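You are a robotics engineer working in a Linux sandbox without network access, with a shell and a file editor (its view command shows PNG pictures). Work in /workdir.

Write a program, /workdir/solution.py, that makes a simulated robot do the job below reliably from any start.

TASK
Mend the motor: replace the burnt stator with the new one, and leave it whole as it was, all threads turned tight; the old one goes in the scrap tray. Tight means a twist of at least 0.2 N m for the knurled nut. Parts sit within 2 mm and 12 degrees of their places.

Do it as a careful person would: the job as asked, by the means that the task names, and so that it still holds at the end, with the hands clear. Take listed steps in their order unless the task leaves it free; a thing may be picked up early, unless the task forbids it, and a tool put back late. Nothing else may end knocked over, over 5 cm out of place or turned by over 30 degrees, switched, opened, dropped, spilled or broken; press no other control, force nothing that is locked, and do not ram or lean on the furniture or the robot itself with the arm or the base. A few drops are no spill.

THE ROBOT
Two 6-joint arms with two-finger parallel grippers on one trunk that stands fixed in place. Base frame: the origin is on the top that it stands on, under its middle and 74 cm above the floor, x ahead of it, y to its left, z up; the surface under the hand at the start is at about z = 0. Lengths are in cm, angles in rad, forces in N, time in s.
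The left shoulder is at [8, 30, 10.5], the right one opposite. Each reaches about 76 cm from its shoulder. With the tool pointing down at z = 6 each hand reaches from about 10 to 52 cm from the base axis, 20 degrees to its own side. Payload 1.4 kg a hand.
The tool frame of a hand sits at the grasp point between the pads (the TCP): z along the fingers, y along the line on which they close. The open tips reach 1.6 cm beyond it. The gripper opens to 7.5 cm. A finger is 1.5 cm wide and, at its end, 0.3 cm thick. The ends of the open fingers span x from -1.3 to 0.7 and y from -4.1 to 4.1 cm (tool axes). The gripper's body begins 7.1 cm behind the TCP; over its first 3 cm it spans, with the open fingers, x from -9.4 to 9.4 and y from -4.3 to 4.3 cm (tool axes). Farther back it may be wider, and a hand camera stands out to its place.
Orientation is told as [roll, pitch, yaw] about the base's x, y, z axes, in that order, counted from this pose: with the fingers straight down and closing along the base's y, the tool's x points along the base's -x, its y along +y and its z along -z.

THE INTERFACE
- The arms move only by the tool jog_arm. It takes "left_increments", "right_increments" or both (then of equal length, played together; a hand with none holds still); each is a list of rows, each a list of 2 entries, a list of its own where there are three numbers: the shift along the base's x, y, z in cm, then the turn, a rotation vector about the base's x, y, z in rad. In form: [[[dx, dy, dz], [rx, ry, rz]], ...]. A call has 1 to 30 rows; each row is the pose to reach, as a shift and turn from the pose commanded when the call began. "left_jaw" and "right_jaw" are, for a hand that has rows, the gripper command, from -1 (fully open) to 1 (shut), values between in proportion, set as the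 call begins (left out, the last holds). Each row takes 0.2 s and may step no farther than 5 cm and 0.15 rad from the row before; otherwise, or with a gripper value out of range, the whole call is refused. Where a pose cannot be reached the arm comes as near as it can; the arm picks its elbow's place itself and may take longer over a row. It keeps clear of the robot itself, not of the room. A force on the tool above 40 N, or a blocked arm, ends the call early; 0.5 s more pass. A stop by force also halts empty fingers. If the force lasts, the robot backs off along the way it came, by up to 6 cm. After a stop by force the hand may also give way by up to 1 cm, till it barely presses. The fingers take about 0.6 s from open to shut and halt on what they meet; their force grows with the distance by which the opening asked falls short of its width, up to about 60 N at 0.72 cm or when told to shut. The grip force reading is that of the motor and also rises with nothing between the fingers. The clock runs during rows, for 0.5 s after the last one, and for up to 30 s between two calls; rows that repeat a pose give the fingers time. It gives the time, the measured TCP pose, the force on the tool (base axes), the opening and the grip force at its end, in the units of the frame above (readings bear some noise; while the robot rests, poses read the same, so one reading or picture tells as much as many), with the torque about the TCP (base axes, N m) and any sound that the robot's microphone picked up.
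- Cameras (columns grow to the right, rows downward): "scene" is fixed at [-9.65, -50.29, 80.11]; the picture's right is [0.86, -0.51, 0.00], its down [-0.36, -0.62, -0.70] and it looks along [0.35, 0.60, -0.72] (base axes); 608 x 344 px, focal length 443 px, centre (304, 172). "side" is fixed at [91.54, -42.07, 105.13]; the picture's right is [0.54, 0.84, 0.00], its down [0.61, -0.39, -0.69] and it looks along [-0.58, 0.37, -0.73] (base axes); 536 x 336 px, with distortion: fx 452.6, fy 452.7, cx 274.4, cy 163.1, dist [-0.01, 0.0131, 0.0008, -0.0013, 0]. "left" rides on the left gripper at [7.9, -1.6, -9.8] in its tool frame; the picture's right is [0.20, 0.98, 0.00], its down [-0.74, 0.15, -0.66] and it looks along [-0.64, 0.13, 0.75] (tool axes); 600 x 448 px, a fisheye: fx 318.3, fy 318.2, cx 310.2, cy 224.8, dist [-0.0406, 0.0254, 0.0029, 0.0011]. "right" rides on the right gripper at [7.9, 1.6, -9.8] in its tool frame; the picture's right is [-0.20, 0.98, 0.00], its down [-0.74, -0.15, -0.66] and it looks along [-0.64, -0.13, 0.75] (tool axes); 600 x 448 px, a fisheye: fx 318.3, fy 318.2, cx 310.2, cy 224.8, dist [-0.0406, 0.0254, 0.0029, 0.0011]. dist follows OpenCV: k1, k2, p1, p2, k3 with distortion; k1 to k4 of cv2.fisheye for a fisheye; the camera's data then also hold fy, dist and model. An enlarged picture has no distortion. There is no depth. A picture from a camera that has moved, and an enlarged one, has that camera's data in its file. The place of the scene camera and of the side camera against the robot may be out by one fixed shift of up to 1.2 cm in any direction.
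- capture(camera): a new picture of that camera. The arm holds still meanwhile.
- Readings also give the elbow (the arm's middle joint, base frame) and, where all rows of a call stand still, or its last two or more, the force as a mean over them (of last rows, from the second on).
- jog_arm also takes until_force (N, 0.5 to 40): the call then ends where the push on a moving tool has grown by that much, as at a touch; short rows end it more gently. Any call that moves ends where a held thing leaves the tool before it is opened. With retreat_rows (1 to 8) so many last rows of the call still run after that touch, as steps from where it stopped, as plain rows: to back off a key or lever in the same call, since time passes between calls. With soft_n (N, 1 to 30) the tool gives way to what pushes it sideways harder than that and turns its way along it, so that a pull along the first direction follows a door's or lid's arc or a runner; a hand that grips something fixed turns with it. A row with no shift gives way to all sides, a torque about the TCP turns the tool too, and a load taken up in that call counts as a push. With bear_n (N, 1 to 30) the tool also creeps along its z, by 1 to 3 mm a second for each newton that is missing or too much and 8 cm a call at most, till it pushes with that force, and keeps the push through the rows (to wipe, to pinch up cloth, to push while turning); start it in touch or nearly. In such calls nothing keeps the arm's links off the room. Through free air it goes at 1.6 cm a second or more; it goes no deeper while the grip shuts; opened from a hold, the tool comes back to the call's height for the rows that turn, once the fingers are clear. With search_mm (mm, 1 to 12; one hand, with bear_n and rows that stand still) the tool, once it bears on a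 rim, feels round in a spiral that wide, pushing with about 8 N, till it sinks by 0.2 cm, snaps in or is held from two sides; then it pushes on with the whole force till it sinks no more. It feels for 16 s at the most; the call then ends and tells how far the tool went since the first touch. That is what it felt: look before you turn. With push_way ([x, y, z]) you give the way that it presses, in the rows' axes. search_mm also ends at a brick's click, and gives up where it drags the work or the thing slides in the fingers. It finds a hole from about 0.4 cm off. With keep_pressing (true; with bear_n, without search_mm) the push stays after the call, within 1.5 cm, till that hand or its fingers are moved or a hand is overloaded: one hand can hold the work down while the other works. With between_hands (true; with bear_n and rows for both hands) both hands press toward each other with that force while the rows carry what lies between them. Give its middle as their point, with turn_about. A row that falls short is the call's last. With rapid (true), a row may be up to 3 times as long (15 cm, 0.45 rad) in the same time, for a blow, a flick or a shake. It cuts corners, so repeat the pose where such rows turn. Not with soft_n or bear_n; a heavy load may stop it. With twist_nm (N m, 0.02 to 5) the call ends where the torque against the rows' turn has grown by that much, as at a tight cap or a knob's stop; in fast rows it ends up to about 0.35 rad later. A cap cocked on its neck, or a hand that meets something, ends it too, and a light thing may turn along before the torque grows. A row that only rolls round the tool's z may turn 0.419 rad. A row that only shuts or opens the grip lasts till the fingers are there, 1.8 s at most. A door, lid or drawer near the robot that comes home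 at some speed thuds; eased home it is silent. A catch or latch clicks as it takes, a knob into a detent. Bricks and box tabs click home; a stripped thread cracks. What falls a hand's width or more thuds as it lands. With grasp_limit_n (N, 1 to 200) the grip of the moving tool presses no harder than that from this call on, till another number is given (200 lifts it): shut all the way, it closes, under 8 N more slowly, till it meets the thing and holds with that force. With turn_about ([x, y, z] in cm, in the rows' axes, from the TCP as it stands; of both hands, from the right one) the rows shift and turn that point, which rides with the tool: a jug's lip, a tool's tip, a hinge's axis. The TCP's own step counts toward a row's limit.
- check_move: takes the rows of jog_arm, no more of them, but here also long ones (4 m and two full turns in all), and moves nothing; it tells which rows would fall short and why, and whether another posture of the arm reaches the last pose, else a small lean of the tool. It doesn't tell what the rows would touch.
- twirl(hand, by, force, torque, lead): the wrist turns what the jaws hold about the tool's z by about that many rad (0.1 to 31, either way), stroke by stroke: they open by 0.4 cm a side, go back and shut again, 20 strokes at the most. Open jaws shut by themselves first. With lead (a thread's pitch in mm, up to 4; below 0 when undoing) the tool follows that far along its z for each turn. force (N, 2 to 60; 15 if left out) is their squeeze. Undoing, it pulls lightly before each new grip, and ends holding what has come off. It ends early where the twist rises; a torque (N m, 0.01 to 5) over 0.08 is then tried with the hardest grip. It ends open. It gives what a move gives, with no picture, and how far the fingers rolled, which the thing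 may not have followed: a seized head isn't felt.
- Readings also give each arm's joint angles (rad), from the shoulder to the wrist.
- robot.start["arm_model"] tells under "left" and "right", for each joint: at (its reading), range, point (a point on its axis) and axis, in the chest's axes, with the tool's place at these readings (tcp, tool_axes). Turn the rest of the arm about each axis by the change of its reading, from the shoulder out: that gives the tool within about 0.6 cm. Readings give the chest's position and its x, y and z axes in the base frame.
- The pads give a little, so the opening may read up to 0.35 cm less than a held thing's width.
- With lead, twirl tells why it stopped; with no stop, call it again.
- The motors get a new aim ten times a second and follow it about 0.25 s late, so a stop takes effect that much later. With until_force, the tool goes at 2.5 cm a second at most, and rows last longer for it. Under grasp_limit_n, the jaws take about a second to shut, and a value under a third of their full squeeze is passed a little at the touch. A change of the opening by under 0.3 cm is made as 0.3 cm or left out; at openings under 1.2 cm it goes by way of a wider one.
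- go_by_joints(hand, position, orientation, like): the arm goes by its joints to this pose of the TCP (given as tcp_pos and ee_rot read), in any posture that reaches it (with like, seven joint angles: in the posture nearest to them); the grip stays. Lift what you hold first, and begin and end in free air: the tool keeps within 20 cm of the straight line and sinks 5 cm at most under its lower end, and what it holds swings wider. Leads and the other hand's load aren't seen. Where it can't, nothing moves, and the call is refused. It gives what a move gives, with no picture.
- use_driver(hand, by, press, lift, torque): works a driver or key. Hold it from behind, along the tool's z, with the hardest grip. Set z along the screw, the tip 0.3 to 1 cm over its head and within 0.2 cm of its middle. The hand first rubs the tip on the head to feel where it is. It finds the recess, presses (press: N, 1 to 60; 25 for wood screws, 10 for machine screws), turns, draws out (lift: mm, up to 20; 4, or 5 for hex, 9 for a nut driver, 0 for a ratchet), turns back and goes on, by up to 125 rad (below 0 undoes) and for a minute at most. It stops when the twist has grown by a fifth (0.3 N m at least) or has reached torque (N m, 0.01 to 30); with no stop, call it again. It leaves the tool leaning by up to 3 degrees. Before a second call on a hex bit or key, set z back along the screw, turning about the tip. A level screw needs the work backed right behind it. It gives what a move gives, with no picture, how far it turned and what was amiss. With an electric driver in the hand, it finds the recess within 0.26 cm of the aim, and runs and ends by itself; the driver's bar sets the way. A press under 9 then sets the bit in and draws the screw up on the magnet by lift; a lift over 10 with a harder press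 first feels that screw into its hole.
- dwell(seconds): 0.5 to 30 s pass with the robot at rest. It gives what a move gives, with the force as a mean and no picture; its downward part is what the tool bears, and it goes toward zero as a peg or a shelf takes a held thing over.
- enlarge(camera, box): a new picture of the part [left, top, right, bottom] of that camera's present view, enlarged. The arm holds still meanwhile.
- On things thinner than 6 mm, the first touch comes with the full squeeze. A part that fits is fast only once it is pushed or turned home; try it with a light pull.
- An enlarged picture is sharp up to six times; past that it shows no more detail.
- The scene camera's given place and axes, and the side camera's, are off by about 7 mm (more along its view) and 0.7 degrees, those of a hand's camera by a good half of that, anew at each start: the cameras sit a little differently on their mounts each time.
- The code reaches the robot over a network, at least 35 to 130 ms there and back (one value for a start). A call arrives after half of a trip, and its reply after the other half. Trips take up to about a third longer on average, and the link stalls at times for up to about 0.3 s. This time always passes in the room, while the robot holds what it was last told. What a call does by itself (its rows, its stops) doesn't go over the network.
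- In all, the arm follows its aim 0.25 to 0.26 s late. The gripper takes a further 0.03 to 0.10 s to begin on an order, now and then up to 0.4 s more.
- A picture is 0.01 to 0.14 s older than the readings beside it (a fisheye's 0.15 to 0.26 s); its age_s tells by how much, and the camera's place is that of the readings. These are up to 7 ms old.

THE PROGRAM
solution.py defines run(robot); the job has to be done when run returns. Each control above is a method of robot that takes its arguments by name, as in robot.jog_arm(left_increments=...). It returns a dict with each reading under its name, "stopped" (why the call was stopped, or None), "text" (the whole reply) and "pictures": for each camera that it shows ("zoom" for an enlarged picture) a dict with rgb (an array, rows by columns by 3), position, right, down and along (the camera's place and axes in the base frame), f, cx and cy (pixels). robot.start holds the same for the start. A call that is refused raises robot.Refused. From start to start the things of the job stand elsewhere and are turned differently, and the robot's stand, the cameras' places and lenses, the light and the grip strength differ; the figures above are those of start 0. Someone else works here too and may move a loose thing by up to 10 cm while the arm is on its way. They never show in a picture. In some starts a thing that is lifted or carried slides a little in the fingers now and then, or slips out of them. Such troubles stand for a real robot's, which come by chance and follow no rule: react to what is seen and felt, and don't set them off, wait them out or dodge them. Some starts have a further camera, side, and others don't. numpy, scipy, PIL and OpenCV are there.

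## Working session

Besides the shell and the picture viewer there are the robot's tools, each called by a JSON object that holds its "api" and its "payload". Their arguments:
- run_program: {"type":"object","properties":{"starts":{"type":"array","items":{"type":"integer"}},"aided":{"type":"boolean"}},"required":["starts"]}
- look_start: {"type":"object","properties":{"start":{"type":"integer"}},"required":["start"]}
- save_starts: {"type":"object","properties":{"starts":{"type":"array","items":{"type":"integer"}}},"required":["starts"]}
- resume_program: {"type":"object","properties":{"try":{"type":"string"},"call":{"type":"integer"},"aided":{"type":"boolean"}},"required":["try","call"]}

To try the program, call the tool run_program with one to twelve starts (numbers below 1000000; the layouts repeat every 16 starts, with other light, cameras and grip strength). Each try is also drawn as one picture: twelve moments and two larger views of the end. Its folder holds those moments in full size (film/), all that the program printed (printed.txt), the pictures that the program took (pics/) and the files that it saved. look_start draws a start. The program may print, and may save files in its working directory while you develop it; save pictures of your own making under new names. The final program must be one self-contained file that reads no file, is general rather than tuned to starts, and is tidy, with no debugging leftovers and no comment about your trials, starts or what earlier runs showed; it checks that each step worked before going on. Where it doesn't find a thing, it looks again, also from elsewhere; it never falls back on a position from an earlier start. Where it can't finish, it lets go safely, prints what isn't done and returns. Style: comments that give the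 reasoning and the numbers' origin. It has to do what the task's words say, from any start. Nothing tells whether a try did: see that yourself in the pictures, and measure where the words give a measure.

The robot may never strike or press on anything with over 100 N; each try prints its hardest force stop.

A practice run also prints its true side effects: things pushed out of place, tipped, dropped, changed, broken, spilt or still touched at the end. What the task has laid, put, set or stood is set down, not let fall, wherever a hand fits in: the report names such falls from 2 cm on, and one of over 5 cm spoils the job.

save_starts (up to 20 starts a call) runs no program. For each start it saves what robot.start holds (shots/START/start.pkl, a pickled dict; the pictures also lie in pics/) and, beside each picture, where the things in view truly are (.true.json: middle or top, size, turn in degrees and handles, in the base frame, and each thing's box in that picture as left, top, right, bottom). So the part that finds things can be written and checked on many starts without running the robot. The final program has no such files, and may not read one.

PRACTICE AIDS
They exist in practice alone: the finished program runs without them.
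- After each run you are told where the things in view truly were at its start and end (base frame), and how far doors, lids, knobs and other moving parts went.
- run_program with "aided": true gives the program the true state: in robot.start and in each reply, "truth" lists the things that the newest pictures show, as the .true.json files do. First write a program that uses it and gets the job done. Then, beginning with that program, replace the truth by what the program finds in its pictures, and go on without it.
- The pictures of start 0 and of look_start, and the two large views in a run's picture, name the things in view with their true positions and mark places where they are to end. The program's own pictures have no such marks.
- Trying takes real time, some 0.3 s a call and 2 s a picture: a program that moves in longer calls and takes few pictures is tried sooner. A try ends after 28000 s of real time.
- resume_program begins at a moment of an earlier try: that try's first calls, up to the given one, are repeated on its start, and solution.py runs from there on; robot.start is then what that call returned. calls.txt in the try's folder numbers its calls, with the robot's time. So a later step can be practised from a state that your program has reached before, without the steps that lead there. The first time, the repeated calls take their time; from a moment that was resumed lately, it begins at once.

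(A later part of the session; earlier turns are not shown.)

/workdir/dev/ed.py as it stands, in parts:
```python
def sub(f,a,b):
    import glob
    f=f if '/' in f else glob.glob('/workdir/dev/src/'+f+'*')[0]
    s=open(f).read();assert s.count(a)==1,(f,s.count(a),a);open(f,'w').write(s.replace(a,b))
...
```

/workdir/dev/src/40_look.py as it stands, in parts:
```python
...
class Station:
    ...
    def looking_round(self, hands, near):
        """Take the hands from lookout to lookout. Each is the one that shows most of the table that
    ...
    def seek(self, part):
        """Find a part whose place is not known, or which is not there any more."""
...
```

```bash
cd /workdir/dev; cat src/50_handle.py
```

```text
# ---- Picking up, carrying and setting down ----

# The hand is turned by so many twelfths against the part, which puts the pads on a stator's flats.
Grip = namedtuple("Grip", "hand twelfths pitch")
SQUEEZE = 35  # N; all parts are of metal


def tool_pose(part, place, grip):
    # A fingertip is 1.2 cm wide: leaning more, its lower corner would touch what the part stands on.
    lift = 0.6 * (abs(np.sin(grip.pitch)) - np.sin(PITCHES[0]))
    return place @ stance(UP * (part.grip + lift), grip.twelfths * np.pi / 6, grip.pitch)


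def all_grips(part, hands, pitches=PITCHES):
    return [Grip(hand, k, pitch) for hand in hands for k in part.twelfths for pitch in pitches]


def or_any(wanted, part, hands):
    """Wanted grips with their efforts, and all others at the price of setting the part down once more."""
    return {**dict.fromkeys(all_grips(part, hands), 5), **wanted}


def all_ways_round(p):
    return [Pose(spin(k * np.pi / 6), p) for k in range(12)]


def jaws_for(part):
    return min(2 * part.radius + 2, WIDE)


class Handler(Station):
    """Moves parts between the motor, the table and the tray."""

    def effort(self, part, place, grip):
        """How awkward it is to hold a part there, and straight above; infinite where it can't be done."""
        hand = grip.hand
        turn = wrap(place.yaw + grip.twelfths * np.pi / 6 - hand.bearing(place.p))
        radius = apart(place.p, hand.base)
        if abs(turn) > 1.85 or radius > 58:
            return np.inf
        slack = min(hand.slack(round(radius), z, round(turn * 8) / 8, grip.pitch)
                    for z in (round(place.p[2] + part.grip), TRAVEL))
        room = self.bench.clearance(tool_pose(part, place, grip), jaws_for(part), part) if slack > 0.05 else -1
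        # The hand's shape is drawn 2 to 3 mm too large; that is used only where nothing else will do.
        if room < -0.25:
            return np.inf
        return (0.25 * turn ** 2 + 3 * abs(grip.pitch - PITCHES[0])
                + 4 * max(0, 0.25 - slack) + 0.6 * max(0, 2.5 - room) + 15 * max(0, 0.5 - room))

    def best_grip(self, part, wanted):
        efforts = {g: self.effort(part, part.place, g) + then for g, then in or_any(wanted, part, self.hands).items()}
        if min(efforts.values()) == np.inf:
            raise Trouble("the %s lies where no hand gets at it" % part.name)
        return min(efforts, key=efforts.get)

    def motor_grips(self, part):
        """The grips with which a part can be put in its place, with their efforts."""
        efforts = {grip: self.effort(part, part.home, grip) for grip in all_grips(part, [self.left], PITCHES[:1])}
        return {grip: effort for grip, effort in efforts.items() if effort < np.inf}

    def inspect(self, hand):
        """Measure how the held part sits in the fingers: as before, or else slid down or swivelled."""
        part, pads = hand.part, Pose(None, UP * 1.1)
        meant = tool_pose(part, Pose(), hand.grip).inv
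        others = [pads @ Pose(rot([0, swivel, 0])) @ pads.inv @ meant @ Pose(None, -UP * slide)
                  for swivel in (0, -0.15, 0.15, -0.3, 0.3, -0.5, 0.5) for slide in np.arange(-0.4, part.height, 0.4)]
        place = hand.pose @ hand.hold
        shaft = (TIP - place.p[2]) * self.bench.on_motor(place)
        for holds, margin, spread in ([hand.hold], 0.9, 0.4), (others, 0.9 + 0.5 * part.height, 0.7):
            view = hand.picture((hand.pose @ holds[0])(UP * part.height / 2), 1.25 * part.radius + margin)
            T, agreement = part.find(view, [hand.mount @ hold for hold in holds], spread, (0.5, 0.06, 0.1),
                                     about_one(0.02, 0.01) if len(holds) == 1 else [1], shaft)
            d = hand.hold.to(hand.mount.inv @ T)  #D
            note("  inspect", part.name, agreement, d[:3], np.degrees(d[3:]), (view.pose @ T).p, truth(part))  #D
            if agreement > 0.6:
                hand.hold = hand.mount.inv @ T
                return True
        return False

    def well_held(self, hand):
        """Whether the part sits as it was meant to. If that is not seen, it is taken to hang low."""
        part, meant = hand.part, tool_pose(hand.part, Pose(), hand.grip).inv
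        if not self.inspect(hand):
            hand.hold = meant @ Pose(None, UP * (part.grip - part.height))
        off = hand.hold.to(meant)
        return np.linalg.norm(off[:3]) < 0.45 and np.linalg.norm(off[3:]) < 0.15

    def pick(self, part, grip):
        """Take a part and lift it; False if it does not stand as it was thought to."""
        hand, planned = grip.hand, part.place
        note("PICK", part.name, hand.side, grip[1:], planned.p)  #D
        self.travel(hand, tool_pose(part, planned, grip), jaws_for(part))
        # It is looked at from the travelling height, and again from just above it.
        for spread, above, within in (1.6, part.height - part.grip + 1.2, 0.25), (0.8, 0.3, 0.15):
            if self.bench.on_motor(planned):
                self.sight(hand)
            if not self.look(hand, part, spread):
                self.seek(part)
                return False
            if apart(part.place.p, planned.p) > 1.5 or abs(wrap(part.place.yaw - planned.yaw)) > 0.2:
                return False
            goal = tool_pose(part, part.place, grip).raised(above)
            hand.follow([Pose(goal.R, np.r_[goal.p[:2], hand.pose.p[2]]), goal], step=1.5)
            hand.settle(goal, within)
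        # Fingertips that rest on the bell's rim set it rattling, which shakes the collar off the
        # shaft. So they draw in for the last 3 mm, and end over the spokes, which lie deeper.
        goal = tool_pose(part, part.place, grip)
        hand.follow([goal], opening=2 * part.radius + 0.7)
        hand.settle(goal, 0.1)
        if not hand.shut(part, SQUEEZE):
            hand.open(jaws_for(part))
            return False
        hand.part, hand.grip, hand.hold, part.place = part, grip, hand.pose.inv @ part.place, None
        self.rise(hand)
        return True

    def lower(self, hand, depth, press):
        """Go down by depth, unless the arm stays behind its command by press (cm; about 12 N each)
        before. Gives how far it has stayed behind."""
        free, floor = hand.lag[2], hand.pose.p[2] - depth
        while hand.pose.p[2] > floor + 0.05 and free - hand.lag[2] < press:
            if hand.shift(-UP * np.clip(hand.pose.p[2] - floor, 0.15, 0.6 * press)):
                break
        return free - hand.lag[2]

    def let_go(self, hand, pressed):
        """Take the push off, open, and note where the part stands."""
        part = hand.part
        hand.shift(UP * max(pressed - 0.15, 0))
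        part.place = (hand.pose @ hand.hold).upright()
        hand.open(jaws_for(part) - 0.4, lift=0.4)
        hand.shift(UP * (part.height + 1.1), 1.0)

    def over(self, hand, place):
        """The tool's pose, as its grip has it, with the held part's lowest point on a place."""
        R = tool_pose(hand.part, place, hand.grip).R
        body = (Pose(R) @ hand.hold)(hand.part.body())
        return Pose(R, place.p - np.r_[body[:, :2].mean(0), body[:, 2].min()])

    def set_down(self, hand, place, fit_for_it):
        """Stand the held part at a place, if a last look from above finds that fit for it."""
        part = hand.part
        note("SET", part.name, hand.side, place.p)  #D
        self.travel(hand, self.over(hand, place))
        self.well_held(hand)
        if not fit_for_it(hand.picture(), apart(GRID, place.p) < part.radius + 1.5):
            return False
        # Away from the motor the arm's height is known to 5 mm; the last of the way is felt.
        goal = self.over(hand, place)
        hand.follow([goal.raised(2.2)], step=2.0)
        hand.follow([goal.raised(1.0)], step=0.6)
        pressed = self.lower(hand, hand.pose(UP * FINGER)[2] - place.p[2] + 0.9, 0.4)
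        # An early touch is friction, or else the part has slid down in the fingers.
        if hand.pose.p[2] > goal.p[2] + 0.6:
            pressed += self.lower(hand, hand.pose(UP * FINGER)[2] - place.p[2] + 0.9, 0.4)
        note("  down", hand.pose.p[2] - goal.p[2], pressed)  #D
        if pressed < 0.35:
            return False
        self.let_go(hand, pressed)
        if not self.look(hand, part, 1.0):
            self.seek(part)
        return True

    def park(self, hand, wanted):
        """Stand the held part on the table where it can be taken again with one of the wanted grips."""
        bench, part, grip, takers = self.bench, hand.part, hand.grip, {g.hand for g in wanted}
        wanted = or_any(wanted, part, takers)

        def bare(view, cells):
            return table_marks(view)[2][cells].mean() < 0.04

        for _ in range(10):
            spots = bench.spots(part)
            # Best near the motor and in the middle of the reach, but off the strip both hands share.
            costs = sum(((apart(spots, h.base) - 30) / 14) ** 2 for h in takers | {hand})
            costs += 0.04 * apart(spots, bench.motor.p) + 1.5 * (apart(spots, self.right.base) < 48)
            # A hand gets no nearer than 14 cm to an arm's base, 10 to the robot's pole and 4 to the
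            # leaflet; beyond that, room is left for a shove of 10 cm.
            costs += sum(0.5 * np.maximum(24 - apart(spots, h.base), 0) for h in self.hands)
            costs += 0.3 * np.maximum(20 - apart(spots, [0, 0]), 0)
            costs += 0.1 * np.maximum(14 - lookup(bench.from_leaflet, spots), 0)
            least, best = np.inf, None
            for i in np.argsort(costs):
                if costs[i] >= least:
                    break
                for place in all_ways_round(spots[i]):
                    cost = costs[i] + self.effort(part, place, grip)
                    for g, then in wanted.items():
                        if cost + then < least and cost + then + self.effort(part, place, g) < least:
                            least, best = cost + then + self.effort(part, place, g), place
            if best is None:
                break
            if self.set_down(hand, best, bare):
                return
            bench.cover(best.p, 3)
        raise Trouble("there is no room for the " + part.name)

    def fetch(self, part, wanted):
        """Get a part into a hand with one of the wanted grips, by way of the table if need be."""
        for _ in range(8):
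            grip = self.best_grip(part, wanted)
            if self.pick(part, grip):
                if grip in wanted and self.well_held(grip.hand):
                    return grip.hand
                self.park(grip.hand, wanted)
        raise Trouble("no good hold on the " + part.name)

    def stand_up(self, part):
        """Find a part that has fallen over and stand it on the table. One that lies on its side is
        turned from the hand's steepest lean to the opposite one; it settles by itself from there."""
        fallen = Fallen(part)
        fallen.place, part.place = part.place, None
        self.seek(fallen)
        for _ in range(8):
            steep = {Grip(hand, 0, STEEP): 0 for hand in self.hands if fallen.lying()}
            hand, _, _ = grip = self.best_grip(fallen, steep)
            if not self.pick(fallen, grip):
                continue
            if steep and grip not in steep:
                self.park(hand, steep)
                continue
            hand.part, hand.hold = part, hand.hold @ fallen.tilt
            hand.grip = Grip(hand, 0, -STEEP) if steep else grip
            return self.park(hand, dict.fromkeys(all_grips(part, [hand]), 0))
        raise Trouble("the %s does not get on its feet again" % part.name)
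```

```bash
cd /workdir/dev; cat src/60_job.py; cat build.py; cat exp_upset.py; cat dbg2.py
```

```text
# ---- The job ----

LEAD = 0.125 / (2 * np.pi)  # cm that the nut travels for each rad
TIGHT = 0.34  # N m: the 0.2 that is asked for, and the wrist's friction of up to 0.14


class Job(Handler):

    def persist(self, step, part):
        """Do a step until it has worked; a part that slips out or falls over is got back first."""
        remedy = None
        for _ in range(9):
            try:
                if remedy:
                    remedy(part)
                remedy = None
                if step(part):
                    return
            except Slipped as slip:  #D
                note("SLIPPED", slip)  #D
                remedy = self.recover  #D
            except Slipped:
                remedy = self.recover
            except Missing:
                note("MISSING", part.name)  #D
                if remedy == self.stand_up and not part.place:
                    raise
                remedy = self.stand_up
        raise Trouble("%s does not work out for the %s" % (step.__name__.replace("_", " "), part.name))

    def recover(self, part):
        self.busy.open(jaws_for(part))
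        self.seek(part)

    def measure(self, hand):
        """Where the held part is, by fresh looks at the motor and at the part."""
        if self.sight(hand):
            self.inspect(hand)
        return hand.pose @ hand.hold

    def aim(self, hand, z):
        """Bring the held part down to the height z, centred and upright over the shaft."""
        home = hand.part.home
        for i in range(14):
            now = self.measure(hand)
            note("  aim", z, now.p - home.p * [1, 1, 0], np.degrees(now.to(home)[3:]))  #D
            # The chamfers take up 0.2 cm; the longer it takes, the more of that is used.
            if now.p[2] < z + 0.2 and apart(now.p, home.p) < 0.05 + 0.007 * i and now.lean < 0.012 + 0.001 * i:
                return
            goal = Pose(home.R, np.r_[home.p[:2], z + 0.45 * max(now.p[2] - z - 0.1, 0)])
            hand.follow([goal @ hand.hold.inv], step=0.8)

    def slip_on(self, hand):
        """Lower the held part along the shaft; tells whether it has come to rest on its seat."""
        part = hand.part
        for gate in part.gates:
            for attempt in range(4):
                self.aim(hand, gate + 0.3)
                pressed = self.lower(hand, (hand.pose @ hand.hold).p[2] - gate + 0.6, 0.6 + 0.2 * attempt)
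                note("  gate", gate, (hand.pose @ hand.hold).p[2], pressed)  #D
                if (hand.pose @ hand.hold).p[2] < gate - 0.45:
                    break
                hand.shift(UP * (pressed + 0.8))
            else:
                return False
        pressed = 0
        for _ in range(3):
            pressed += self.lower(hand, (hand.pose @ hand.hold).p[2] - part.seat + 1, 0.7)
            z = self.measure(hand).p[2]
            note("  seat", part.name, (hand.pose @ hand.hold).p - part.home.p, pressed)  #D
            if z < part.seat + 0.1:
                self.let_go(hand, pressed)
                return True
        hand.shift(UP * pressed)
        return False

    def seated(self, part):
        """Look whether a part is in its place: within 1.5 mm in height and 8 degrees in its turn."""
        hand, home = self.left, part.home
        part.place = home
        if self.busy is not hand or apart(hand.pose.p, home.p) > 2 or not (self.sight(hand) and self.look(hand, part, 1.0)):
            self.seek(part)
        note("SEATED?", part.name, part.place.p - home.p, np.degrees(wrap(part.place.yaw - home.yaw)))  #D
        return np.linalg.norm(part.place.p - home.p) < 0.15 and abs(wrap(part.place.yaw - home.yaw)) < 0.14

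    def take_off(self, part):
        if self.bench.on_motor(part.place):
            wanted = self.motor_grips(part)
            self.park(self.fetch(part, wanted), self.tray_grips() if part is self.burnt else wanted)
        return not self.bench.on_motor(part.place)

    def put_on(self, part):
        if self.bench.on_motor(part.place) and self.seated(part):
            return True
        wanted = self.motor_grips(part)
        hand = self.fetch(part, wanted)
        note("PUT ON", part.name)  #D
        self.travel(hand, part.home @ hand.hold.inv)
        if not self.slip_on(hand):
            self.park(hand, wanted)
            return False
        return self.seated(part)

    def note_turn(self, part, successor):
        """See how a part is turned on the shaft; the one that goes there later has to be turned alike."""
        if not self.look_on_shaft(part, part.home.R):
            raise Trouble("the %s is not to be seen" % part.name)
        part.home = successor.home = Pose(part.place.R, part.home.p)

    def tray_hand(self):
        return min(self.hands, key=lambda hand: apart(hand.base, self.bench.tray.p))

    def tray_place(self, grip):
        """The best place on the tray's floor for the burnt stator in this grip, with its effort."""
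        floor = [self.bench.tray([x, y, FLOOR]) for x, y in ((0, 0), (2, 0), (-2, 0), (0, 1.3), (0, -1.3))]
        return min(((0.3 * apart(p, floor[0]) + self.effort(self.burnt, place, grip), place)
                    for p in floor for place in all_ways_round(p)), key=lambda c: c[0])

    def tray_grips(self):
        """It may stand any way round in the tray, so only the hand's lean matters."""
        hand = self.tray_hand()
        efforts = {pitch: self.tray_place(Grip(hand, 0, pitch))[0] for pitch in PITCHES}
        grips = {grip: efforts[grip.pitch] for grip in all_grips(self.burnt, [hand]) if efforts[grip.pitch] < np.inf}
        if not grips:
            raise Trouble("the scrap tray is out of reach")
        return grips

    def throw_out(self, part):
        """Stand a part in the tray, unless a look shows that it is in there."""
        def red(view, cells):
            image = overhead(view, FLOOR)
            seen = cells & (image.mean(2) > 0)
            note("  red", seen.sum(), (tint(image)[seen][:, 0] > 0.3).mean())  #D
            return seen.any() and (tint(image)[seen][:, 0] > 0.3).mean() > 0.8

        hand = self.tray_hand()
        self.find_tray([hand])
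        if self.bench.level(part.place.p) == FLOOR and not self.look(hand, part, 1.6):
            self.seek(part)
        if self.bench.level(part.place.p) != FLOOR:
            hand = self.fetch(part, self.tray_grips())
            if not self.set_down(hand, self.tray_place(hand.grip)[1], red):
                self.park(hand, self.tray_grips())
        return self.bench.level(part.place.p) == FLOOR

    def swing(self):
        """Half of the widest stroke that the wrist can make round the nut."""
        radius = round(apart(self.bench.motor.p, self.left.base))
        for half in (1.625, 1.5, 1.25, 1.0):
            if all(self.left.slack(radius, z, s * half, PITCHES[0]) > 0.06 for s in (-1, 1) for z in (9, TRAVEL)):
                return half
        return 0.75

    def turn_nut(self, angle, **options):
        """Swing the hand round the shaft, following the thread."""
        hand, axis = self.left, Pose(None, self.bench.motor.p)
        return hand.follow([axis @ Pose(spin(a), UP * LEAD * a) @ axis.inv @ hand.pose
                            for a in np.linspace(0, angle, int(abs(angle) / 0.135) + 2)[1:]], **options)

    def grip_nut(self, end):
        """Shut the fingers on the nut, with the hand at one end (1 or -1) of its stroke."""
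        hand, nut, motor = self.left, self.nut, self.bench.motor
        yaw = hand.bearing(motor.p) + end * self.swing()
        goal = stance(motor(UP * (nut.place.p[2] + nut.grip)), yaw)
        if apart(hand.pose(UP * FINGER), motor.p) > 0.8 or self.busy is not hand:
            self.travel(hand, goal, jaws_for(nut))
        else:
            back = wrap(yaw - hand.bearing(motor.p)) - wrap(hand.pose.yaw - hand.bearing(motor.p))
            tips = motor(UP * hand.pose(UP * FINGER)[2])
            hand.follow([stance(tips, yaw - a) for a in np.linspace(back, 0, int(abs(back) / 0.135) + 2)[1:]])
        self.sight(hand)
        if not self.look(hand, nut, 0.8):
            return False
        goal = stance(motor(UP * (nut.place.p[2] + nut.grip)), yaw)
        hand.settle(goal, 0.12)
        # At 45 N the fingers slide on the nut at about 0.4 N m, which spares the thread.
        return hand.shut(nut, 45)

    def nut_comes_away(self):
        """Pull lightly: on its thread the nut gives under 1 mm, a free one comes along."""
        hand = self.left
        z = hand.pose.p[2]
        hand.shift(UP * 0.8, 0.3)
        if 0.15 < hand.pose.p[2] - z < 0.45:
            hand.shift(UP * 0.4, 0.3)
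            hand.shift(-UP * 0.4 * (hand.pose.p[2] - z < 0.45))
        note("  pull", hand.pose.p[2] - z)  #D
        if hand.pose.p[2] - z > 0.45:
            return True
        hand.shift(-UP * 0.8, 0.3)
        return False

    def unscrew(self, nut):
        hand = self.left
        # It takes about six turns.
        for _ in range(int(45 / self.swing())):
            if not self.bench.on_motor(nut.place):
                return True
            if not self.grip_nut(-1):
                self.recover(nut)
                continue
            hold = hand.pose.inv @ Pose(spin(hand.pose.yaw), nut.place.p)
            self.turn_nut(2 * self.swing())
            # The thread ends 0.5 mm under the tip.
            if nut.place.p[2] > TIP - 0.5 and self.nut_comes_away():
                hand.part, hand.grip, hand.hold, nut.place = nut, Grip(hand, 0, PITCHES[0]), hold, None
                self.rise(hand)
                self.park(hand, {hand.grip: 0})
                return True
            hand.open(jaws_for(nut))
        return False

    def start_nut(self, nut):
        """Set the nut on the shaft's tip and turn it until the thread holds it."""
        wanted = {Grip(self.left, 0, PITCHES[0]): 0}
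        hand = self.fetch(nut, wanted)
        nut.home = Pose(spin(hand.bearing(nut.home.p) + self.swing()), nut.home.p)
        note("START NUT")  #D
        for _ in range(3):
            self.travel(hand, nut.home @ hand.hold.inv)
            self.aim(hand, TIP + 0.3)
            pressed = self.lower(hand, 1.2, 0.4)
            note("  rests", self.measure(hand).p, pressed)  #D
            self.turn_nut(-2 * self.swing(), twist_nm=TIGHT)
            hand.shift(UP * pressed)
            if not self.nut_comes_away():
                nut.place = Pose(None, self.bench.motor(UP * TIP))
                hand.open(jaws_for(nut))
                return True
        self.park(hand, wanted)
        return False

    def strain(self):
        """Turn on in small steps with the hardest grip, and give the greatest twist that is met.
        On its seat the nut's twist grows by 0.04 N m a step; it is taken to twice what is asked for."""
        hand, twists = self.left, [0.0]
        hand.shut(self.nut, 60)
        while (twists[-1] < TIGHT + 0.12 and len(twists) < 14
               and wrap(hand.pose.yaw - hand.bearing(self.bench.motor.p)) > -self.swing()):
            self.turn_nut(-0.04)
            twists.append(hand.twist())
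        note("STRAIN", twists)  #D
        return max(twists)

    def screw_on(self, nut):
        if not self.bench.on_motor(nut.place) and not self.start_nut(nut):
            return False
        for stroke in range(int(45 / self.swing())):
            if not self.grip_nut(1):
                self.recover(nut)
                return False
            over = nut.place.p[2] - nut.seat
            # When it looks seated, half of the wrist's range is kept for the tightening.
            last = over < 0.03
            stopped = self.turn_nut(-self.swing() * (1 if last else 2), twist_nm=0.25)
            twist = self.strain() if stopped or last else 0
            note("TWIST", bool(stopped), twist, over)  #D
            self.left.open(jaws_for(nut))
            if twist > TIGHT + 0.04 and over < 0.2:
                return self.seated(nut)
            # Stiff far above its seat, or not sinking: it sits askew and has to come off again.
            if over > 0.2 and twist > TIGHT or over > 0.6 and stroke * self.swing() > 9:
                self.unscrew(nut)
                return False
        return False

    def steps(self):
        """What has to be done, in its order."""
        nut, collar, bell, spacer, burnt, new = self.bench.parts
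        yield "find the things", self.get_bearings
        yield "unscrew the nut", partial(self.persist, self.unscrew, nut)
        for part, successor in (collar, None), (bell, bell), (spacer, None), (burnt, new):
            if successor:
                yield "see how the %s is turned" % part.name, partial(self.note_turn, part, successor)
            yield "take off the " + part.name, partial(self.persist, self.take_off, part)
        yield "put the burnt stator in the tray", partial(self.persist, self.throw_out, burnt)
        for part in new, spacer, bell, collar:
            yield "put on the " + part.name, partial(self.persist, self.put_on, part)
        yield "screw the nut on tight", partial(self.persist, self.screw_on, nut)
        yield "see that the burnt stator is still in the tray", partial(self.persist, self.throw_out, burnt)

    def stand_back(self):
        """Put down what is still held, and take the hands away."""
        hand = self.busy
        if hand and hand.part:
            self.park(hand, {hand.grip: 0})
        elif hand:
            hand.open(max(hand.opening, 5))
        self.rest()


def run(robot):
    robot = Spy(robot)  #D
    job = Job(robot)
    steps = list(job.steps())
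    steps = dev_steps(job, steps)  #D
    try:
        while steps:
            note("STEP", steps[0][0])  #D
            steps[0][1]()
            steps.pop(0)
            dev_save(job, len(steps))  #D
    except Exception as trouble:  # whatever has stopped the work, the hands still have to let go
        note(__import__("traceback").format_exc())  #D
        print("Stopped: %s. Not done: %s." % (trouble, "; ".join(name for name, _ in steps)))
    try:
        job.stand_back()
    except (Trouble, robot.Refused) as trouble:
        print("The hands are not clear: %s." % trouble)
"""build.py dev [run_dir left] | final"""
import sys,glob,re,base64,py_compile
src=''.join(open(f).read() for f in sorted(glob.glob('/workdir/dev/src/*.py')))
if sys.argv[1]=='final':
    src=''.join(l for l in src.splitlines(True) if not l.rstrip().endswith('#D'))
else:
    src+=open('/workdir/dev/dbg2.py').read()
    import os
    if os.environ.get('EXP'): src+=open('/workdir/dev/'+os.environ['EXP']+'.py').read()
    if len(sys.argv)>2:
        import zlib,pickle
        blob=open(f'/workdir/runs/{sys.argv[2]}/state{sys.argv[3]}.pk','rb').read()
        src+=f'\nRESUME=({int(sys.argv[3])},{base64.b85encode(blob)!r})\n'
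        print('resume at call',pickle.loads(zlib.decompress(blob))['calls'])
open('/workdir/solution.py','w').write(src);py_compile.compile('/workdir/solution.py',doraise=True);print(len(src.splitlines()),'lines')

def lay(job,part):
    hand=job.left
    wanted={Grip(hand,k,-0.6):0 for k in range(12)}
    for _ in range(4):
        e={g:job.effort(part,part.place,g)+wanted.get(g,5) for g in all_grips(part,[hand])+list(wanted)}
        g=min(e,key=e.get)
        if e[g]==np.inf: return False
        if not job.pick(part,g): continue
        if g in wanted: break
        job.park(hand,wanted)
    else: return False
    tips=hand.pose(UP*FINGER);b=hand.bearing(tips);yaw=b+_rng.uniform(-1.5,1.5)
    hand.follow([stance(tips,hand.pose.yaw,0.2),stance(tips,yaw,0.2),stance(tips,yaw,0.8)])
    goal=stance(tips,yaw,0.8);low=(goal@hand.hold)(part.body())[:,2].min()
    goal=goal.raised(-min(low-0.3,tips[2]-2.2));hand.follow([goal],step=1)
    part.place=(hand.pose@hand.hold).upright();hand.open(WIDE);hand.shift(UP*3,1);hand.follow([stance(hand.pose(UP*FINGER),yaw,0.3)])
    return True
def lean(job,part):
    hand=job.fetch(part,{g:0 for g in all_grips(part,[job.left],PITCHES[:1])});m=job.bench.motor
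    for _ in range(200):
        d=_rng.uniform(0.3,0.75)*part.radius;s=_rng.uniform(-4,4)
        p=m([[-PLATE[0]-d,s,1.3],[s,PLATE[1]+d,1.3],[s,-PLATE[1]-d,1.3]][_rng.integers(3)])
        place=Pose(spin(_rng.uniform(0,7)),p)
        if job.effort(part,place,hand.grip)<2 and all(apart(p,o.place.p)>o.radius+part.radius+1.5 for o in job.bench.parts if o.place): break
    job.travel(hand,job.over(hand,place));hand.follow([job.over(hand,place)],step=1);part.place=place;hand.open(jaws_for(part));hand.shift(UP*4,1)
    return True

_old_steps=dev_steps
def dev_steps(job,steps):
    global _rng
    steps=_old_steps(job,steps);out=[]
    _rng=np.random.default_rng(int(abs(job.left.read.p[0])*1000))
    def upset(part):
        how=lean if _rng.random()<0.35 else lay
        def do(part):
            ok=how(job,part);job.rise(job.left);job.left.picture();note('LAID',how.__name__,part.name,ok,truth(part));return True
        job.persist(do,part)
    for s in steps:
        if s[0].startswith(('put','screw the')) and _rng.random()<0.55:
            part=s[1].args[1];out.append(('upset '+part.name,partial(upset,part)))
        out.append(s)
    return out


import pickle as _pk, time as _time, os as _os
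np.set_printoptions(suppress=True,linewidth=200,precision=2)
_S={'truth':[],'calls':0,'clock':0,'pic':0}
def note(*a):
    with open('log.txt','a') as f: print(f"[{_S['calls']} {_S['clock']:.0f}s]",*[f'{x:.2f}' if isinstance(x,float) else x for x in a],file=f)
def truth(part):
    name=getattr(part,'name',part)
    for t in _S['truth']:
        if name in t['name'] and 'centre' in t: return f"| true {t['centre'][:2]} z{t['centre'][2]-getattr(part,'height',0)/2:.2f} y{t['yaw']} t{t['tilt']}"
    return ''
def jog_note(h,rows,o):
    r=h.reply;s=h.side;P=h.pose
    extra=[(k,v) for k,v in r.items() if not k.startswith(('left','right','chest','stopped')) and k not in('clock','stopped','text','pictures','truth')]
    note('      jog',s[0],len(rows),np.array(rows[-1][:3]),'tips',P(UP*FINGER),'yaw',round(np.degrees(P.yaw)),'lag',h.lag,'F',r[s+'_force'],'T',r[s+'_wrist_torque'],'o',r[s+'_opening'],r['stopped'] or '',extra or '')
class Spy:
    def __init__(self,robot):
        self.robot=robot;self.start=robot.start;self.Refused=robot.Refused
        if RESUME: self.start=_blob()['start']
        s=self.start;_S['start']={k:v for k,v in s.items() if k not in('pictures','truth','text')}
        _S['start']['pictures']={c:dict(s['pictures'][c],rgb=np.zeros_like(s['pictures'][c]['rgb'])) for c in('left','right')}
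    def __getattr__(self,name):
        def call(**k):
            r=getattr(self.robot,name)(**k);_S['calls']+=1;_S['clock']=r.get('clock',_S['clock'])
            if r.get('pictures'): _S['truth']=r.get('truth',[])
            return r
        return call
def _state(job):
    H=[{k:(v if k!='part' else v and v.name) for k,v in vars(h).items() if k in('mount','told','error','lag','hold','part','points','axes','at','limits','home','base')} for h in job.hands]
    b=job.bench;pose=lambda P:P and (P.R,P.p)
    for h in H:
        for k in('mount','told','hold','home'): h[k]=pose(h[k])
    return dict(H=H,busy=job.busy and job.busy.side,parts=[(pose(p.place),pose(p.home)) for p in b.parts],motor=pose(b.motor),tray=pose(b.tray),calls=_S['calls'],
        maps={k:getattr(b,k).astype(np.float16 if k in('free','from_leaflet') else bool) for k in('bare','white','free','from_leaflet')},start=_S['start'])
def dev_save(job,left):
    import zlib
    open(f'state{left}.pk','wb').write(zlib.compress(_pk.dumps(_state(job))));note('SAVED',left)
RESUME=None
def _blob():
    import zlib,base64
    return _pk.loads(zlib.decompress(base64.b85decode(RESUME[1])))
def _record(cls):
    inner=cls.find
    def find(self,view,guesses,*a,**k):
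        out=inner(self,view,guesses,*a,**k)
        if (type(self) is Stator)==(cls is Stator):
            with open('finds.pk','ab') as f: _pk.dump(dict(call=_S['calls'],name=self.name,guesses=[(g.R,g.p) for g in guesses],a=a,k=k,T=(out[0].R,out[0].p),agreement=out[1],pose=(view.pose.R,view.pose.p),truth=truth(self)),f)
        return out
    cls.find=find
_record(Part);_record(Stator)
def dev_steps(job,steps):
    if not RESUME: return steps
    left=RESUME[0];s=_blob();pose=lambda t:t and Pose(*t);b=job.bench
    for h,d in zip(job.hands,s['H']):
        for k,v in d.items(): setattr(h,k,pose(v) if k in('mount','told','hold','home') else v)
    job.busy={'left':job.left,'right':job.right}.get(s['busy']);b.motor,b.tray=pose(s['motor']),pose(s['tray'])
    for p,(a,c) in zip(b.parts,s['parts']): p.place,p.home=pose(a),pose(c)
    for k,v in s['maps'].items(): setattr(b,k,v.astype(np.float32) if v.dtype!=bool else v)
    _S['calls']=s['calls']
    r=job.left.robot.dwell(seconds=0.5)
    for h in job.hands: h.take(r)
    return steps[len(steps)-left:]
```

```bash
cd /workdir/dev; cat ed.py sm.sh lg.sh; python3 - <<'E'
from ed import *
sub('50','''        fallen.place, part.place = part.place, None
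        self.seek(fallen)
''','''        fallen.place, part.place = part.place, None
        next(self.looking_round(self.hands, fallen.place.p))  # the search begins where it was lost
        self.seek(fallen)
''')
E
python3 build.py dev
```

```text
def sub(f,a,b):
    import glob
    f=f if '/' in f else glob.glob('/workdir/dev/src/'+f+'*')[0]
    s=open(f).read();assert s.count(a)==1,(f,s.count(a),a);open(f,'w').write(s.replace(a,b))
def between(f,a,b,new):
    import glob
    f=f if '/' in f else glob.glob('/workdir/dev/src/'+f+'*')[0]
    s=open(f).read();assert s.count(a)==1,(f,s.count(a),a);i=s.index(a);j=s.index(b,i+1) if b else len(s);open(f,'w').write(s[:i]+new+s[j:])
#!/bin/bash
# sm.sh RUN : short summary of each start
for d in /workdir/runs/$1_start*; do echo "== $(basename $d) $(cat $d/printed.txt | cut -c1-150)"; grep -E "SLIPPED|SEEK|FAILED|STRAIN|heard|Error" $d/log.txt | sed 's/  */ /g; s/\[("left joints.*heard/heard/' | grep -v "^\[2[0-9] .*SEEK new" | cut -c1-130; done
#!/bin/bash
# lg.sh run 'from-pattern' nlines [exclude]
sed -n "/$2/,\$p" /workdir/runs/$1/log.txt | grep -v -E "${4:-      jog|SAVED}" | sed 's/  */ /g; s/\[("left joints.*//; s/\[ /[/g' | cut -c1-${5:-170} | head -${3:-30}
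1866 lines
```

{"api": "run_program", "payload": {"starts": [216,225,237,238,239,240,241,242,243,244,245,246], "aided": true}}

```text
start 216: the program ran to its end; ended at 947 s after 766 calls; force stops 0; side effects: none; picture: runs/025_start216/film.png
truly, at the start (base frame, cm): new stator middle [21.4, -9.5, 1.1], turned 140.0 degrees; purple rotor bell middle [26.0, 8.0, 6.1], turned -90.0 degrees; red collar middle [26.0, 8.0, 8.7], turned -90.0 degrees; knurled nut middle [26.0, 8.0, 9.8], turned -90.0 degrees; mend scrap top [37.5, -23.7, 0.4], turned -110.0 degrees; scrap tray middle [37.5, -23.7, 1.1], turned -110.0 degrees; leaflet middle [49.3, 13.6, 13.3], turned -97.0 degrees
truly, at the end (base frame, cm): new stator middle [26.0, 8.0, 5.4], turned -90.0 degrees; brass spacer middle [26.0, 8.0, 7.0], turned -90.0 degrees; purple rotor bell middle [26.0, 8.0, 6.1], turned -94.0 degrees; red collar middle [26.0, 8.0, 8.7], turned -94.0 degrees; knurled nut middle [26.0, 8.0, 9.8], turned 80.0 degrees; burnt stator middle [37.6, -23.8, 1.5], turned 120.0 degrees; mend scrap top [37.5, -23.7, 0.4], turned -110.0 degrees; scrap tray middle [37.5, -23.7, 1.1], turned -110.0 degrees; leaflet middle [49.3, 13.6, 13.3], turned -97.0 degrees

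start 225: the program ran to its end; ended at 938 s after 783 calls; force stops 0; side effects: none; picture: runs/025_start225/film.png
truly, at the start (base frame, cm): new stator middle [35.5, 25.0, 1.1], turned -179.0 degrees; brass spacer middle [31.0, 13.0, 7.0], turned -90.0 degrees; purple rotor bell middle [31.0, 13.0, 6.1], turned -90.0 degrees; red collar middle [31.0, 13.0, 8.7], turned -90.0 degrees; knurled nut middle [31.0, 13.0, 9.8], turned -90.0 degrees; burnt stator middle [31.0, 13.0, 5.4], turned -90.0 degrees; mend scrap top [27.8, -15.6, 0.4], turned 2.0 degrees; scrap tray middle [27.8, -15.6, 1.1], turned 2.0 degrees; leaflet middle [56.0, 10.4, 13.3], turned -91.0 degrees
truly, at the end (base frame, cm): new stator middle [31.0, 13.0, 5.4], turned -91.0 degrees; brass spacer middle [31.0, 13.0, 7.0], turned -92.0 degrees; purple rotor bell middle [31.0, 13.0, 6.1], turned -93.0 degrees; red collar middle [31.0, 13.0, 8.7], turned 29.0 degrees; knurled nut middle [31.0, 13.0, 9.8], turned 83.0 degrees; burnt stator middle [28.0, -16.0, 1.5], turned -120.0 degrees; mend scrap top [27.8, -15.6, 0.4], turned 2.0 degrees; scrap tray middle [27.8, -15.6, 1.1], turned 2.0 degrees

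start 237: the program ran to its end; ended at 913 s after 756 calls; force stops 0; side effects: none; picture: runs/025_start237/film.png
truly, at the start (base frame, cm): new stator middle [36.8, 8.7, 1.1], turned -120.0 degrees; brass spacer middle [36.0, 23.0, 7.0], turned -90.0 degrees; purple rotor bell middle [36.0, 23.0, 6.1], turned -90.0 degrees; red collar middle [36.0, 23.0, 8.7], turned -90.0 degrees; knurled nut middle [36.0, 23.0, 9.8], turned -90.0 degrees; burnt stator middle [36.0, 23.0, 5.4], turned -90.0 degrees; mend scrap top [23.2, -7.2, 0.4], turned -92.0 degrees; leaflet middle [55.1, 32.4, 13.3], turned -89.0 degrees; scrap tray middle [23.2, -7.2, 1.1], turned -92.0 degrees
truly, at the end (base frame, cm): new stator middle [36.0, 23.0, 5.4], turned -90.0 degrees; brass spacer middle [36.0, 23.0, 7.0], turned -92.0 degrees; purple rotor bell middle [36.1, 23.0, 6.1], turned -93.0 degrees; red collar middle [36.0, 23.0, 8.7], turned -96.0 degrees; knurled nut middle [36.0, 23.0, 9.8], turned 74.0 degrees; burnt stator middle [23.4, -7.5, 1.5], turned 180.0 degrees; mend scrap top [23.2, -7.2, 0.4], turned -92.0 degrees; leaflet middle [55.1, 32.4, 13.3], turned -89.0 degrees; scrap tray middle [23.2, -7.2, 1.1], turned -92.0 degrees

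start 238: the program ran to its end; ended at 982 s after 821 calls; force stops 0; side effects: none; picture: runs/025_start238/film.png
truly, at the start (base frame, cm): new stator middle [38.3, -8.6, 1.1], turned -130.0 degrees; brass spacer middle [31.0, 8.0, 7.0], turned -90.0 degrees; purple rotor bell middle [31.0, 8.0, 6.1], turned -90.0 degrees; knurled nut middle [31.0, 8.0, 9.8], turned -90.0 degrees; burnt stator middle [31.0, 8.0, 5.4], turned -90.0 degrees; mend scrap top [19.0, -12.2, 0.4], turned -101.0 degrees; leaflet middle [49.8, 18.1, 13.3], turned -88.0 degrees; scrap tray middle [19.0, -12.2, 1.1], turned -101.0 degrees
truly, at the end (base frame, cm): new stator middle [31.0, 8.0, 5.4], turned -90.0 degrees; brass spacer middle [31.0, 8.0, 7.0], turned -94.0 degrees; purple rotor bell middle [31.0, 8.0, 6.1], turned -92.0 degrees; red collar middle [31.0, 8.0, 8.7], turned -94.0 degrees; knurled nut middle [31.0, 8.0, 9.8], turned 89.0 degrees; burnt stator middle [19.1, -12.2, 1.5], turned 152.0 degrees; mend scrap top [19.0, -12.2, 0.4], turned -101.0 degrees; scrap tray middle [19.0, -12.2, 1.1], turned -101.0 degrees; leaflet middle [49.8, 18.1, 13.3], turned -88.0 degrees

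start 239: the program ran to its end; ended at 908 s after 752 calls; force stops 0; side effects: none; picture: runs/025_start239/film.png
truly, at the start (base frame, cm): new stator middle [24.8, 21.0, 1.1], turned -124.0 degrees; brass spacer middle [36.0, 18.0, 7.0], turned -90.0 degrees; purple rotor bell middle [36.0, 18.0, 6.1], turned -90.0 degrees; red collar middle [36.0, 18.0, 8.7], turned -90.0 degrees; knurled nut middle [36.0, 18.0, 9.8], turned -90.0 degrees; burnt stator middle [36.0, 18.0, 5.4], turned -90.0 degrees; mend scrap top [38.2, -17.5, 0.4], turned -80.0 degrees; scrap tray middle [38.2, -17.5, 1.1], turned -80.0 degrees; leaflet middle [55.9, 21.9, 13.3], turned -101.0 degrees
truly, at the end (base frame, cm): new stator middle [36.0, 18.0, 5.4], turned -91.0 degrees; brass spacer middle [36.0, 18.0, 7.0], turned -91.0 degrees; purple rotor bell middle [36.0, 18.0, 6.1], turned -92.0 degrees; red collar middle [36.0, 18.0, 8.7], turned -95.0 degrees; knurled nut middle [36.0, 18.0, 9.8], turned 77.0 degrees; burnt stator middle [38.3, -17.7, 1.5], turned -149.0 degrees; mend scrap top [38.2, -17.5, 0.4], turned -80.0 degrees; scrap tray middle [38.2, -17.5, 1.1], turned -80.0 degrees; leaflet middle [55.9, 21.9, 13.3], turned -101.0 degrees

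start 240: the program ran to its end; ended at 940 s after 752 calls; force stops 0; side effects: none; picture: runs/025_start240/film.png
truly, at the start (base frame, cm): new stator middle [37.6, -2.0, 1.1], turned -40.0 degrees; brass spacer middle [31.0, 13.0, 7.0], turned -90.0 degrees; purple rotor bell middle [31.0, 13.0, 6.1], turned -90.0 degrees; red collar middle [31.0, 13.0, 8.7], turned -90.0 degrees; knurled nut middle [31.0, 13.0, 9.8], turned -90.0 degrees; burnt stator middle [31.0, 13.0, 5.4], turned -90.0 degrees; mend scrap top [20.3, -16.9, 0.4], turned -101.0 degrees; leaflet middle [54.0, 15.5, 13.3], turned -86.0 degrees; scrap tray middle [20.3, -16.9, 1.1], turned -101.0 degrees
truly, at the end (base frame, cm): new stator middle [31.0, 13.0, 5.4], turned -90.0 degrees; brass spacer middle [31.1, 13.0, 7.0], turned -91.0 degrees; purple rotor bell middle [31.0, 13.0, 6.1], turned -92.0 degrees; red collar middle [31.0, 13.0, 8.7], turned -93.0 degrees; knurled nut middle [31.0, 13.0, 9.8], turned 75.0 degrees; burnt stator middle [20.4, -17.3, 1.5], turned -179.0 degrees; mend scrap top [20.3, -16.9, 0.4], turned -101.0 degrees; scrap tray middle [20.3, -16.9, 1.1], turned -101.0 degrees; leaflet middle [54.0, 15.5, 13.3], turned -86.0 degrees

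start 241: the program ran to its end; ended at 926 s after 791 calls; force stops 0; side effects: none; picture: runs/025_start241/film.png
truly, at the start (base frame, cm): new stator middle [35.5, 25.0, 1.1], turned -179.0 degrees; brass spacer middle [31.0, 13.0, 7.0], turned -90.0 degrees; purple rotor bell middle [31.0, 13.0, 6.1], turned -90.0 degrees; red collar middle [31.0, 13.0, 8.7], turned -90.0 degrees; knurled nut middle [31.0, 13.0, 9.8], turned -90.0 degrees; burnt stator middle [31.0, 13.0, 5.4], turned -90.0 degrees; mend scrap top [27.8, -15.6, 0.4], turned 2.0 degrees; scrap tray middle [27.8, -15.6, 1.1], turned 2.0 degrees; leaflet middle [56.0, 10.4, 13.3], turned -91.0 degrees
truly, at the end (base frame, cm): new stator middle [31.0, 13.0, 5.4], turned -91.0 degrees; brass spacer middle [31.0, 13.0, 7.0], turned -90.0 degrees; purple rotor bell middle [31.0, 13.0, 6.1], turned -92.0 degrees; red collar middle [31.0, 13.0, 8.7], turned -90.0 degrees; knurled nut middle [31.0, 13.0, 9.8], turned 78.0 degrees; burnt stator middle [28.1, -16.1, 1.5], turned -120.0 degrees; mend scrap top [27.8, -15.6, 0.4], turned 2.0 degrees; scrap tray middle [27.8, -15.6, 1.1], turned 2.0 degrees

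start 242: the program ran to its end; ended at 1025 s after 846 calls; force stops 0; side effects: none; picture: runs/025_start242/film.png
truly, at the start (base frame, cm): new stator middle [37.8, 5.7, 1.1], turned -178.0 degrees; brass spacer middle [36.0, 18.0, 7.0], turned -90.0 degrees; purple rotor bell middle [36.0, 18.0, 6.1], turned -90.0 degrees; red collar middle [36.0, 18.0, 8.7], turned -90.0 degrees; knurled nut middle [36.0, 18.0, 9.8], turned -90.0 degrees; burnt stator middle [36.0, 18.0, 5.4], turned -90.0 degrees; mend scrap top [35.7, -16.4, 0.4], turned -79.0 degrees; leaflet middle [57.1, 33.0, 13.3], turned -93.0 degrees; scrap tray middle [35.7, -16.4, 1.1], turned -79.0 degrees
truly, at the end (base frame, cm): new stator middle [36.0, 18.0, 5.4], turned -91.0 degrees; brass spacer middle [36.0, 18.0, 7.0], turned -91.0 degrees; purple rotor bell middle [36.1, 18.0, 6.1], turned -93.0 degrees; red collar middle [36.0, 18.0, 8.7], turned -95.0 degrees; knurled nut middle [36.0, 18.0, 9.8], turned -13.0 degrees; burnt stator middle [35.9, -16.4, 1.5], turned -150.0 degrees; mend scrap top [35.7, -16.4, 0.4], turned -79.0 degrees; scrap tray middle [35.7, -16.4, 1.1], turned -79.0 degrees; leaflet middle [57.1, 33.0, 13.3], turned -93.0 degrees

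start 243: the program ran to its end; ended at 946 s after 775 calls; force stops 0; side effects: none; picture: runs/025_start243/film.png
truly, at the start (base frame, cm): new stator middle [44.8, 28.4, 1.1], turned -99.0 degrees; brass spacer middle [36.0, 18.0, 7.0], turned -90.0 degrees; purple rotor bell middle [36.0, 18.0, 6.1], turned -90.0 degrees; red collar middle [36.0, 18.0, 8.7], turned -90.0 degrees; knurled nut middle [36.0, 18.0, 9.8], turned -90.0 degrees; burnt stator middle [36.0, 18.0, 5.4], turned -90.0 degrees; mend scrap top [28.9, -17.6, 0.4], turned -77.0 degrees; scrap tray middle [28.9, -17.6, 1.1], turned -77.0 degrees; leaflet middle [61.2, 24.4, 13.3], turned -90.0 degrees
truly, at the end (base frame, cm): new stator middle [36.0, 18.0, 5.4], turned -90.0 degrees; brass spacer middle [36.0, 18.1, 7.0], turned -92.0 degrees; purple rotor bell middle [36.0, 18.0, 6.1], turned -94.0 degrees; red collar middle [36.0, 18.0, 8.7], turned -97.0 degrees; knurled nut middle [36.0, 18.0, 9.8], turned 70.0 degrees; burnt stator middle [28.7, -17.6, 1.5], turned -150.0 degrees; mend scrap top [28.9, -17.6, 0.4], turned -77.0 degrees; scrap tray middle [28.9, -17.6, 1.1], turned -77.0 degrees; leaflet middle [61.2, 24.4, 13.3], turned -90.0 degrees

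start 244: the program ran to its end; ended at 908 s after 772 calls; force stops 0; side effects: none; picture: runs/025_start244/film.png
truly, at the start (base frame, cm): new stator middle [38.2, -4.9, 1.1], turned 112.0 degrees; brass spacer middle [31.0, 13.0, 7.0], turned -90.0 degrees; purple rotor bell middle [31.0, 13.0, 6.1], turned -90.0 degrees; red collar middle [31.0, 13.0, 8.7], turned -90.0 degrees; knurled nut middle [31.0, 13.0, 9.8], turned -90.0 degrees; burnt stator middle [31.0, 13.0, 5.4], turned -90.0 degrees; mend scrap top [21.8, -10.7, 0.4], turned -73.0 degrees; leaflet middle [54.8, 9.5, 13.3], turned -85.0 degrees; scrap tray middle [21.8, -10.7, 1.1], turned -73.0 degrees
truly, at the end (base frame, cm): new stator middle [31.0, 13.0, 5.4], turned -91.0 degrees; brass spacer middle [31.0, 13.0, 7.0], turned -93.0 degrees; purple rotor bell middle [31.0, 13.0, 6.1], turned -101.0 degrees; red collar middle [31.0, 13.0, 8.7], turned -104.0 degrees; knurled nut middle [31.0, 13.0, 9.8], turned 69.0 degrees; burnt stator middle [21.9, -10.8, 1.5], turned 151.0 degrees; mend scrap top [21.8, -10.7, 0.4], turned -73.0 degrees; scrap tray middle [21.8, -10.7, 1.1], turned -73.0 degrees

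start 245: the program ran to its end; ended at 965 s after 780 calls; force stops 0; side effects: none; picture: runs/025_start245/film.png
truly, at the start (base frame, cm): new stator middle [37.3, 4.8, 1.1], turned 90.0 degrees; brass spacer middle [36.0, 18.0, 7.0], turned -90.0 degrees; purple rotor bell middle [36.0, 18.0, 6.1], turned -90.0 degrees; red collar middle [36.0, 18.0, 8.7], turned -90.0 degrees; knurled nut middle [36.0, 18.0, 9.8], turned -90.0 degrees; burnt stator middle [36.0, 18.0, 5.4], turned -90.0 degrees; mend scrap top [37.9, -10.3, 0.4], turned -8.0 degrees; leaflet middle [56.2, 24.2, 13.3], turned -91.0 degrees; scrap tray middle [37.9, -10.3, 1.1], turned -8.0 degrees
truly, at the end (base frame, cm): new stator middle [36.0, 18.0, 5.4], turned -90.0 degrees; brass spacer middle [36.1, 18.0, 7.0], turned -91.0 degrees; purple rotor bell middle [36.0, 18.0, 6.1], turned -93.0 degrees; red collar middle [36.0, 18.1, 8.7], turned -95.0 degrees; knurled nut middle [36.0, 18.0, 9.8], turned 73.0 degrees; burnt stator middle [37.7, -10.1, 1.5], turned -120.0 degrees; mend scrap top [37.9, -10.3, 0.4], turned -8.0 degrees; leaflet middle [56.2, 24.2, 13.3], turned -91.0 degrees; scrap tray middle [37.9, -10.3, 1.1], turned -8.0 degrees

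start 246: the program ran to its end; ended at 973 s after 770 calls; force stops 0; side effects: none; picture: runs/025_start246/film.png
truly, at the start (base frame, cm): new stator middle [45.3, 12.4, 1.1], turned 69.0 degrees; brass spacer middle [36.0, 18.0, 7.0], turned -90.0 degrees; purple rotor bell middle [36.0, 18.0, 6.1], turned -90.0 degrees; red collar middle [36.0, 18.0, 8.7], turned -90.0 degrees; knurled nut middle [36.0, 18.0, 9.8], turned -90.0 degrees; burnt stator middle [36.0, 18.0, 5.4], turned -90.0 degrees; mend scrap top [41.1, -7.0, 0.4], turned 162.0 degrees; leaflet middle [60.9, 23.0, 13.3], turned -90.0 degrees; scrap tray middle [41.1, -7.0, 1.1], turned 162.0 degrees
truly, at the end (base frame, cm): new stator middle [36.0, 18.0, 5.4], turned -90.0 degrees; brass spacer middle [36.0, 18.0, 7.0], turned -91.0 degrees; purple rotor bell middle [36.0, 18.0, 6.1], turned -93.0 degrees; red collar middle [36.0, 18.0, 8.7], turned -94.0 degrees; knurled nut middle [36.0, 18.0, 9.8], turned 76.0 degrees; burnt stator middle [41.0, -6.6, 1.5], turned -150.0 degrees; mend scrap top [41.1, -7.0, 0.4], turned 162.0 degrees; scrap tray middle [41.1, -7.0, 1.1], turned 162.0 degrees; leaflet middle [60.9, 23.0, 13.3], turned -90.0 degrees
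```

```bash
cd /workdir/dev; ./sm.sh 025; grep -h -E "SEATED\? bell|TWIST|STRAIN" ../runs/025_start244/log.txt | tail -8; ./lg.sh 025_start244 'TWIST False 0 0.0' 30 "SAVED" 200
```

```text
== 025_start216 
[756 928s] STRAIN [0.0, 0.18, 0.29, 0.33, 0.35, 0.38, 0.45, 0.47]
== 025_start225 
[449 546s] SEEK spacer [28.02 26.09 -0.04]
[773 919s] STRAIN [0.0, 0.13, 0.26, 0.32, 0.32, 0.27, 0.26, 0.25, 0.18, 0.2, 0.25, 0.34, 0.43, 0.44]
== 025_start237 
[306 431s] SEEK burnt stator [21.98 6.16 0.52]
[347 476s] SEEK new stator [37.13 9.21 -0.33]
[746 897s] STRAIN [0.0, 0.21, 0.29, 0.3, 0.31, 0.35, 0.36, 0.44, 0.44, 0.51]
== 025_start238 
[326 456s] SEEK burnt stator [17.75 2.51 -0.08]
[667 742s] SLIPPED nut slipped out of the fingers
[668 743s] SEEK nut [29.96 21.46 2.66]
[811 964s] STRAIN [0.0, 0.21, 0.37, 0.35, 0.41, 0.42, 0.51]
== 025_start239 
[741 890s] STRAIN [0.0, 0.16, 0.22, 0.31, 0.27, 0.36, 0.38, 0.4, 0.46]
== 025_start240 
[331 467s] SEEK new stator [37.55 -2.19 0.41]
[741 918s] STRAIN [0.0, 0.2, 0.29, 0.38, 0.41, 0.43, 0.49]
== 025_start241 
[368 491s] SLIPPED new stator slipped out of the fingers
[369 493s] SEEK new stator [35.21 25.36 3.17]
[780 906s] STRAIN [0.0, 0.14, 0.38, 0.47]
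== 025_start242 
[834 1007s] STRAIN [0.0, 0.2, 0.3, 0.34, 0.4, 0.41, 0.44, 0.47]
== 025_start243 
[749 912s] STRAIN [0.0, 0.17, 0.25, 0.31, 0.22, 0.29, 0.22, 0.33, 0.27, 0.29, 0.35, 0.35, 0.37, 0.38]
[764 926s] STRAIN [0.0, 0.23, 0.48]
== 025_start244 
[761 890s] STRAIN [0.0, 0.2, 0.39, 0.44, 0.45, 0.47]
== 025_start245 
[314 448s] SEEK burnt stator [20.52 0.32 -0.14]
[770 946s] STRAIN [0.0, 0.18, 0.21, 0.3, 0.34, 0.39, 0.42, 0.38, 0.49]
== 025_start246 
[759 952s] STRAIN [0.0, 0.17, 0.32, 0.39, 0.37, 0.42, 0.43, 0.5]
[699 790s] TWIST False 0 0.44
[708 806s] TWIST False 0 0.36
[716 822s] TWIST False 0 0.31
[724 837s] TWIST False 0 0.21
[731 851s] TWIST False 0 0.21
[741 868s] TWIST False 0 0.15
[761 890s] STRAIN [0.0, 0.2, 0.39, 0.44, 0.45, 0.47]
[761 890s] TWIST True 0.47 0.08
```

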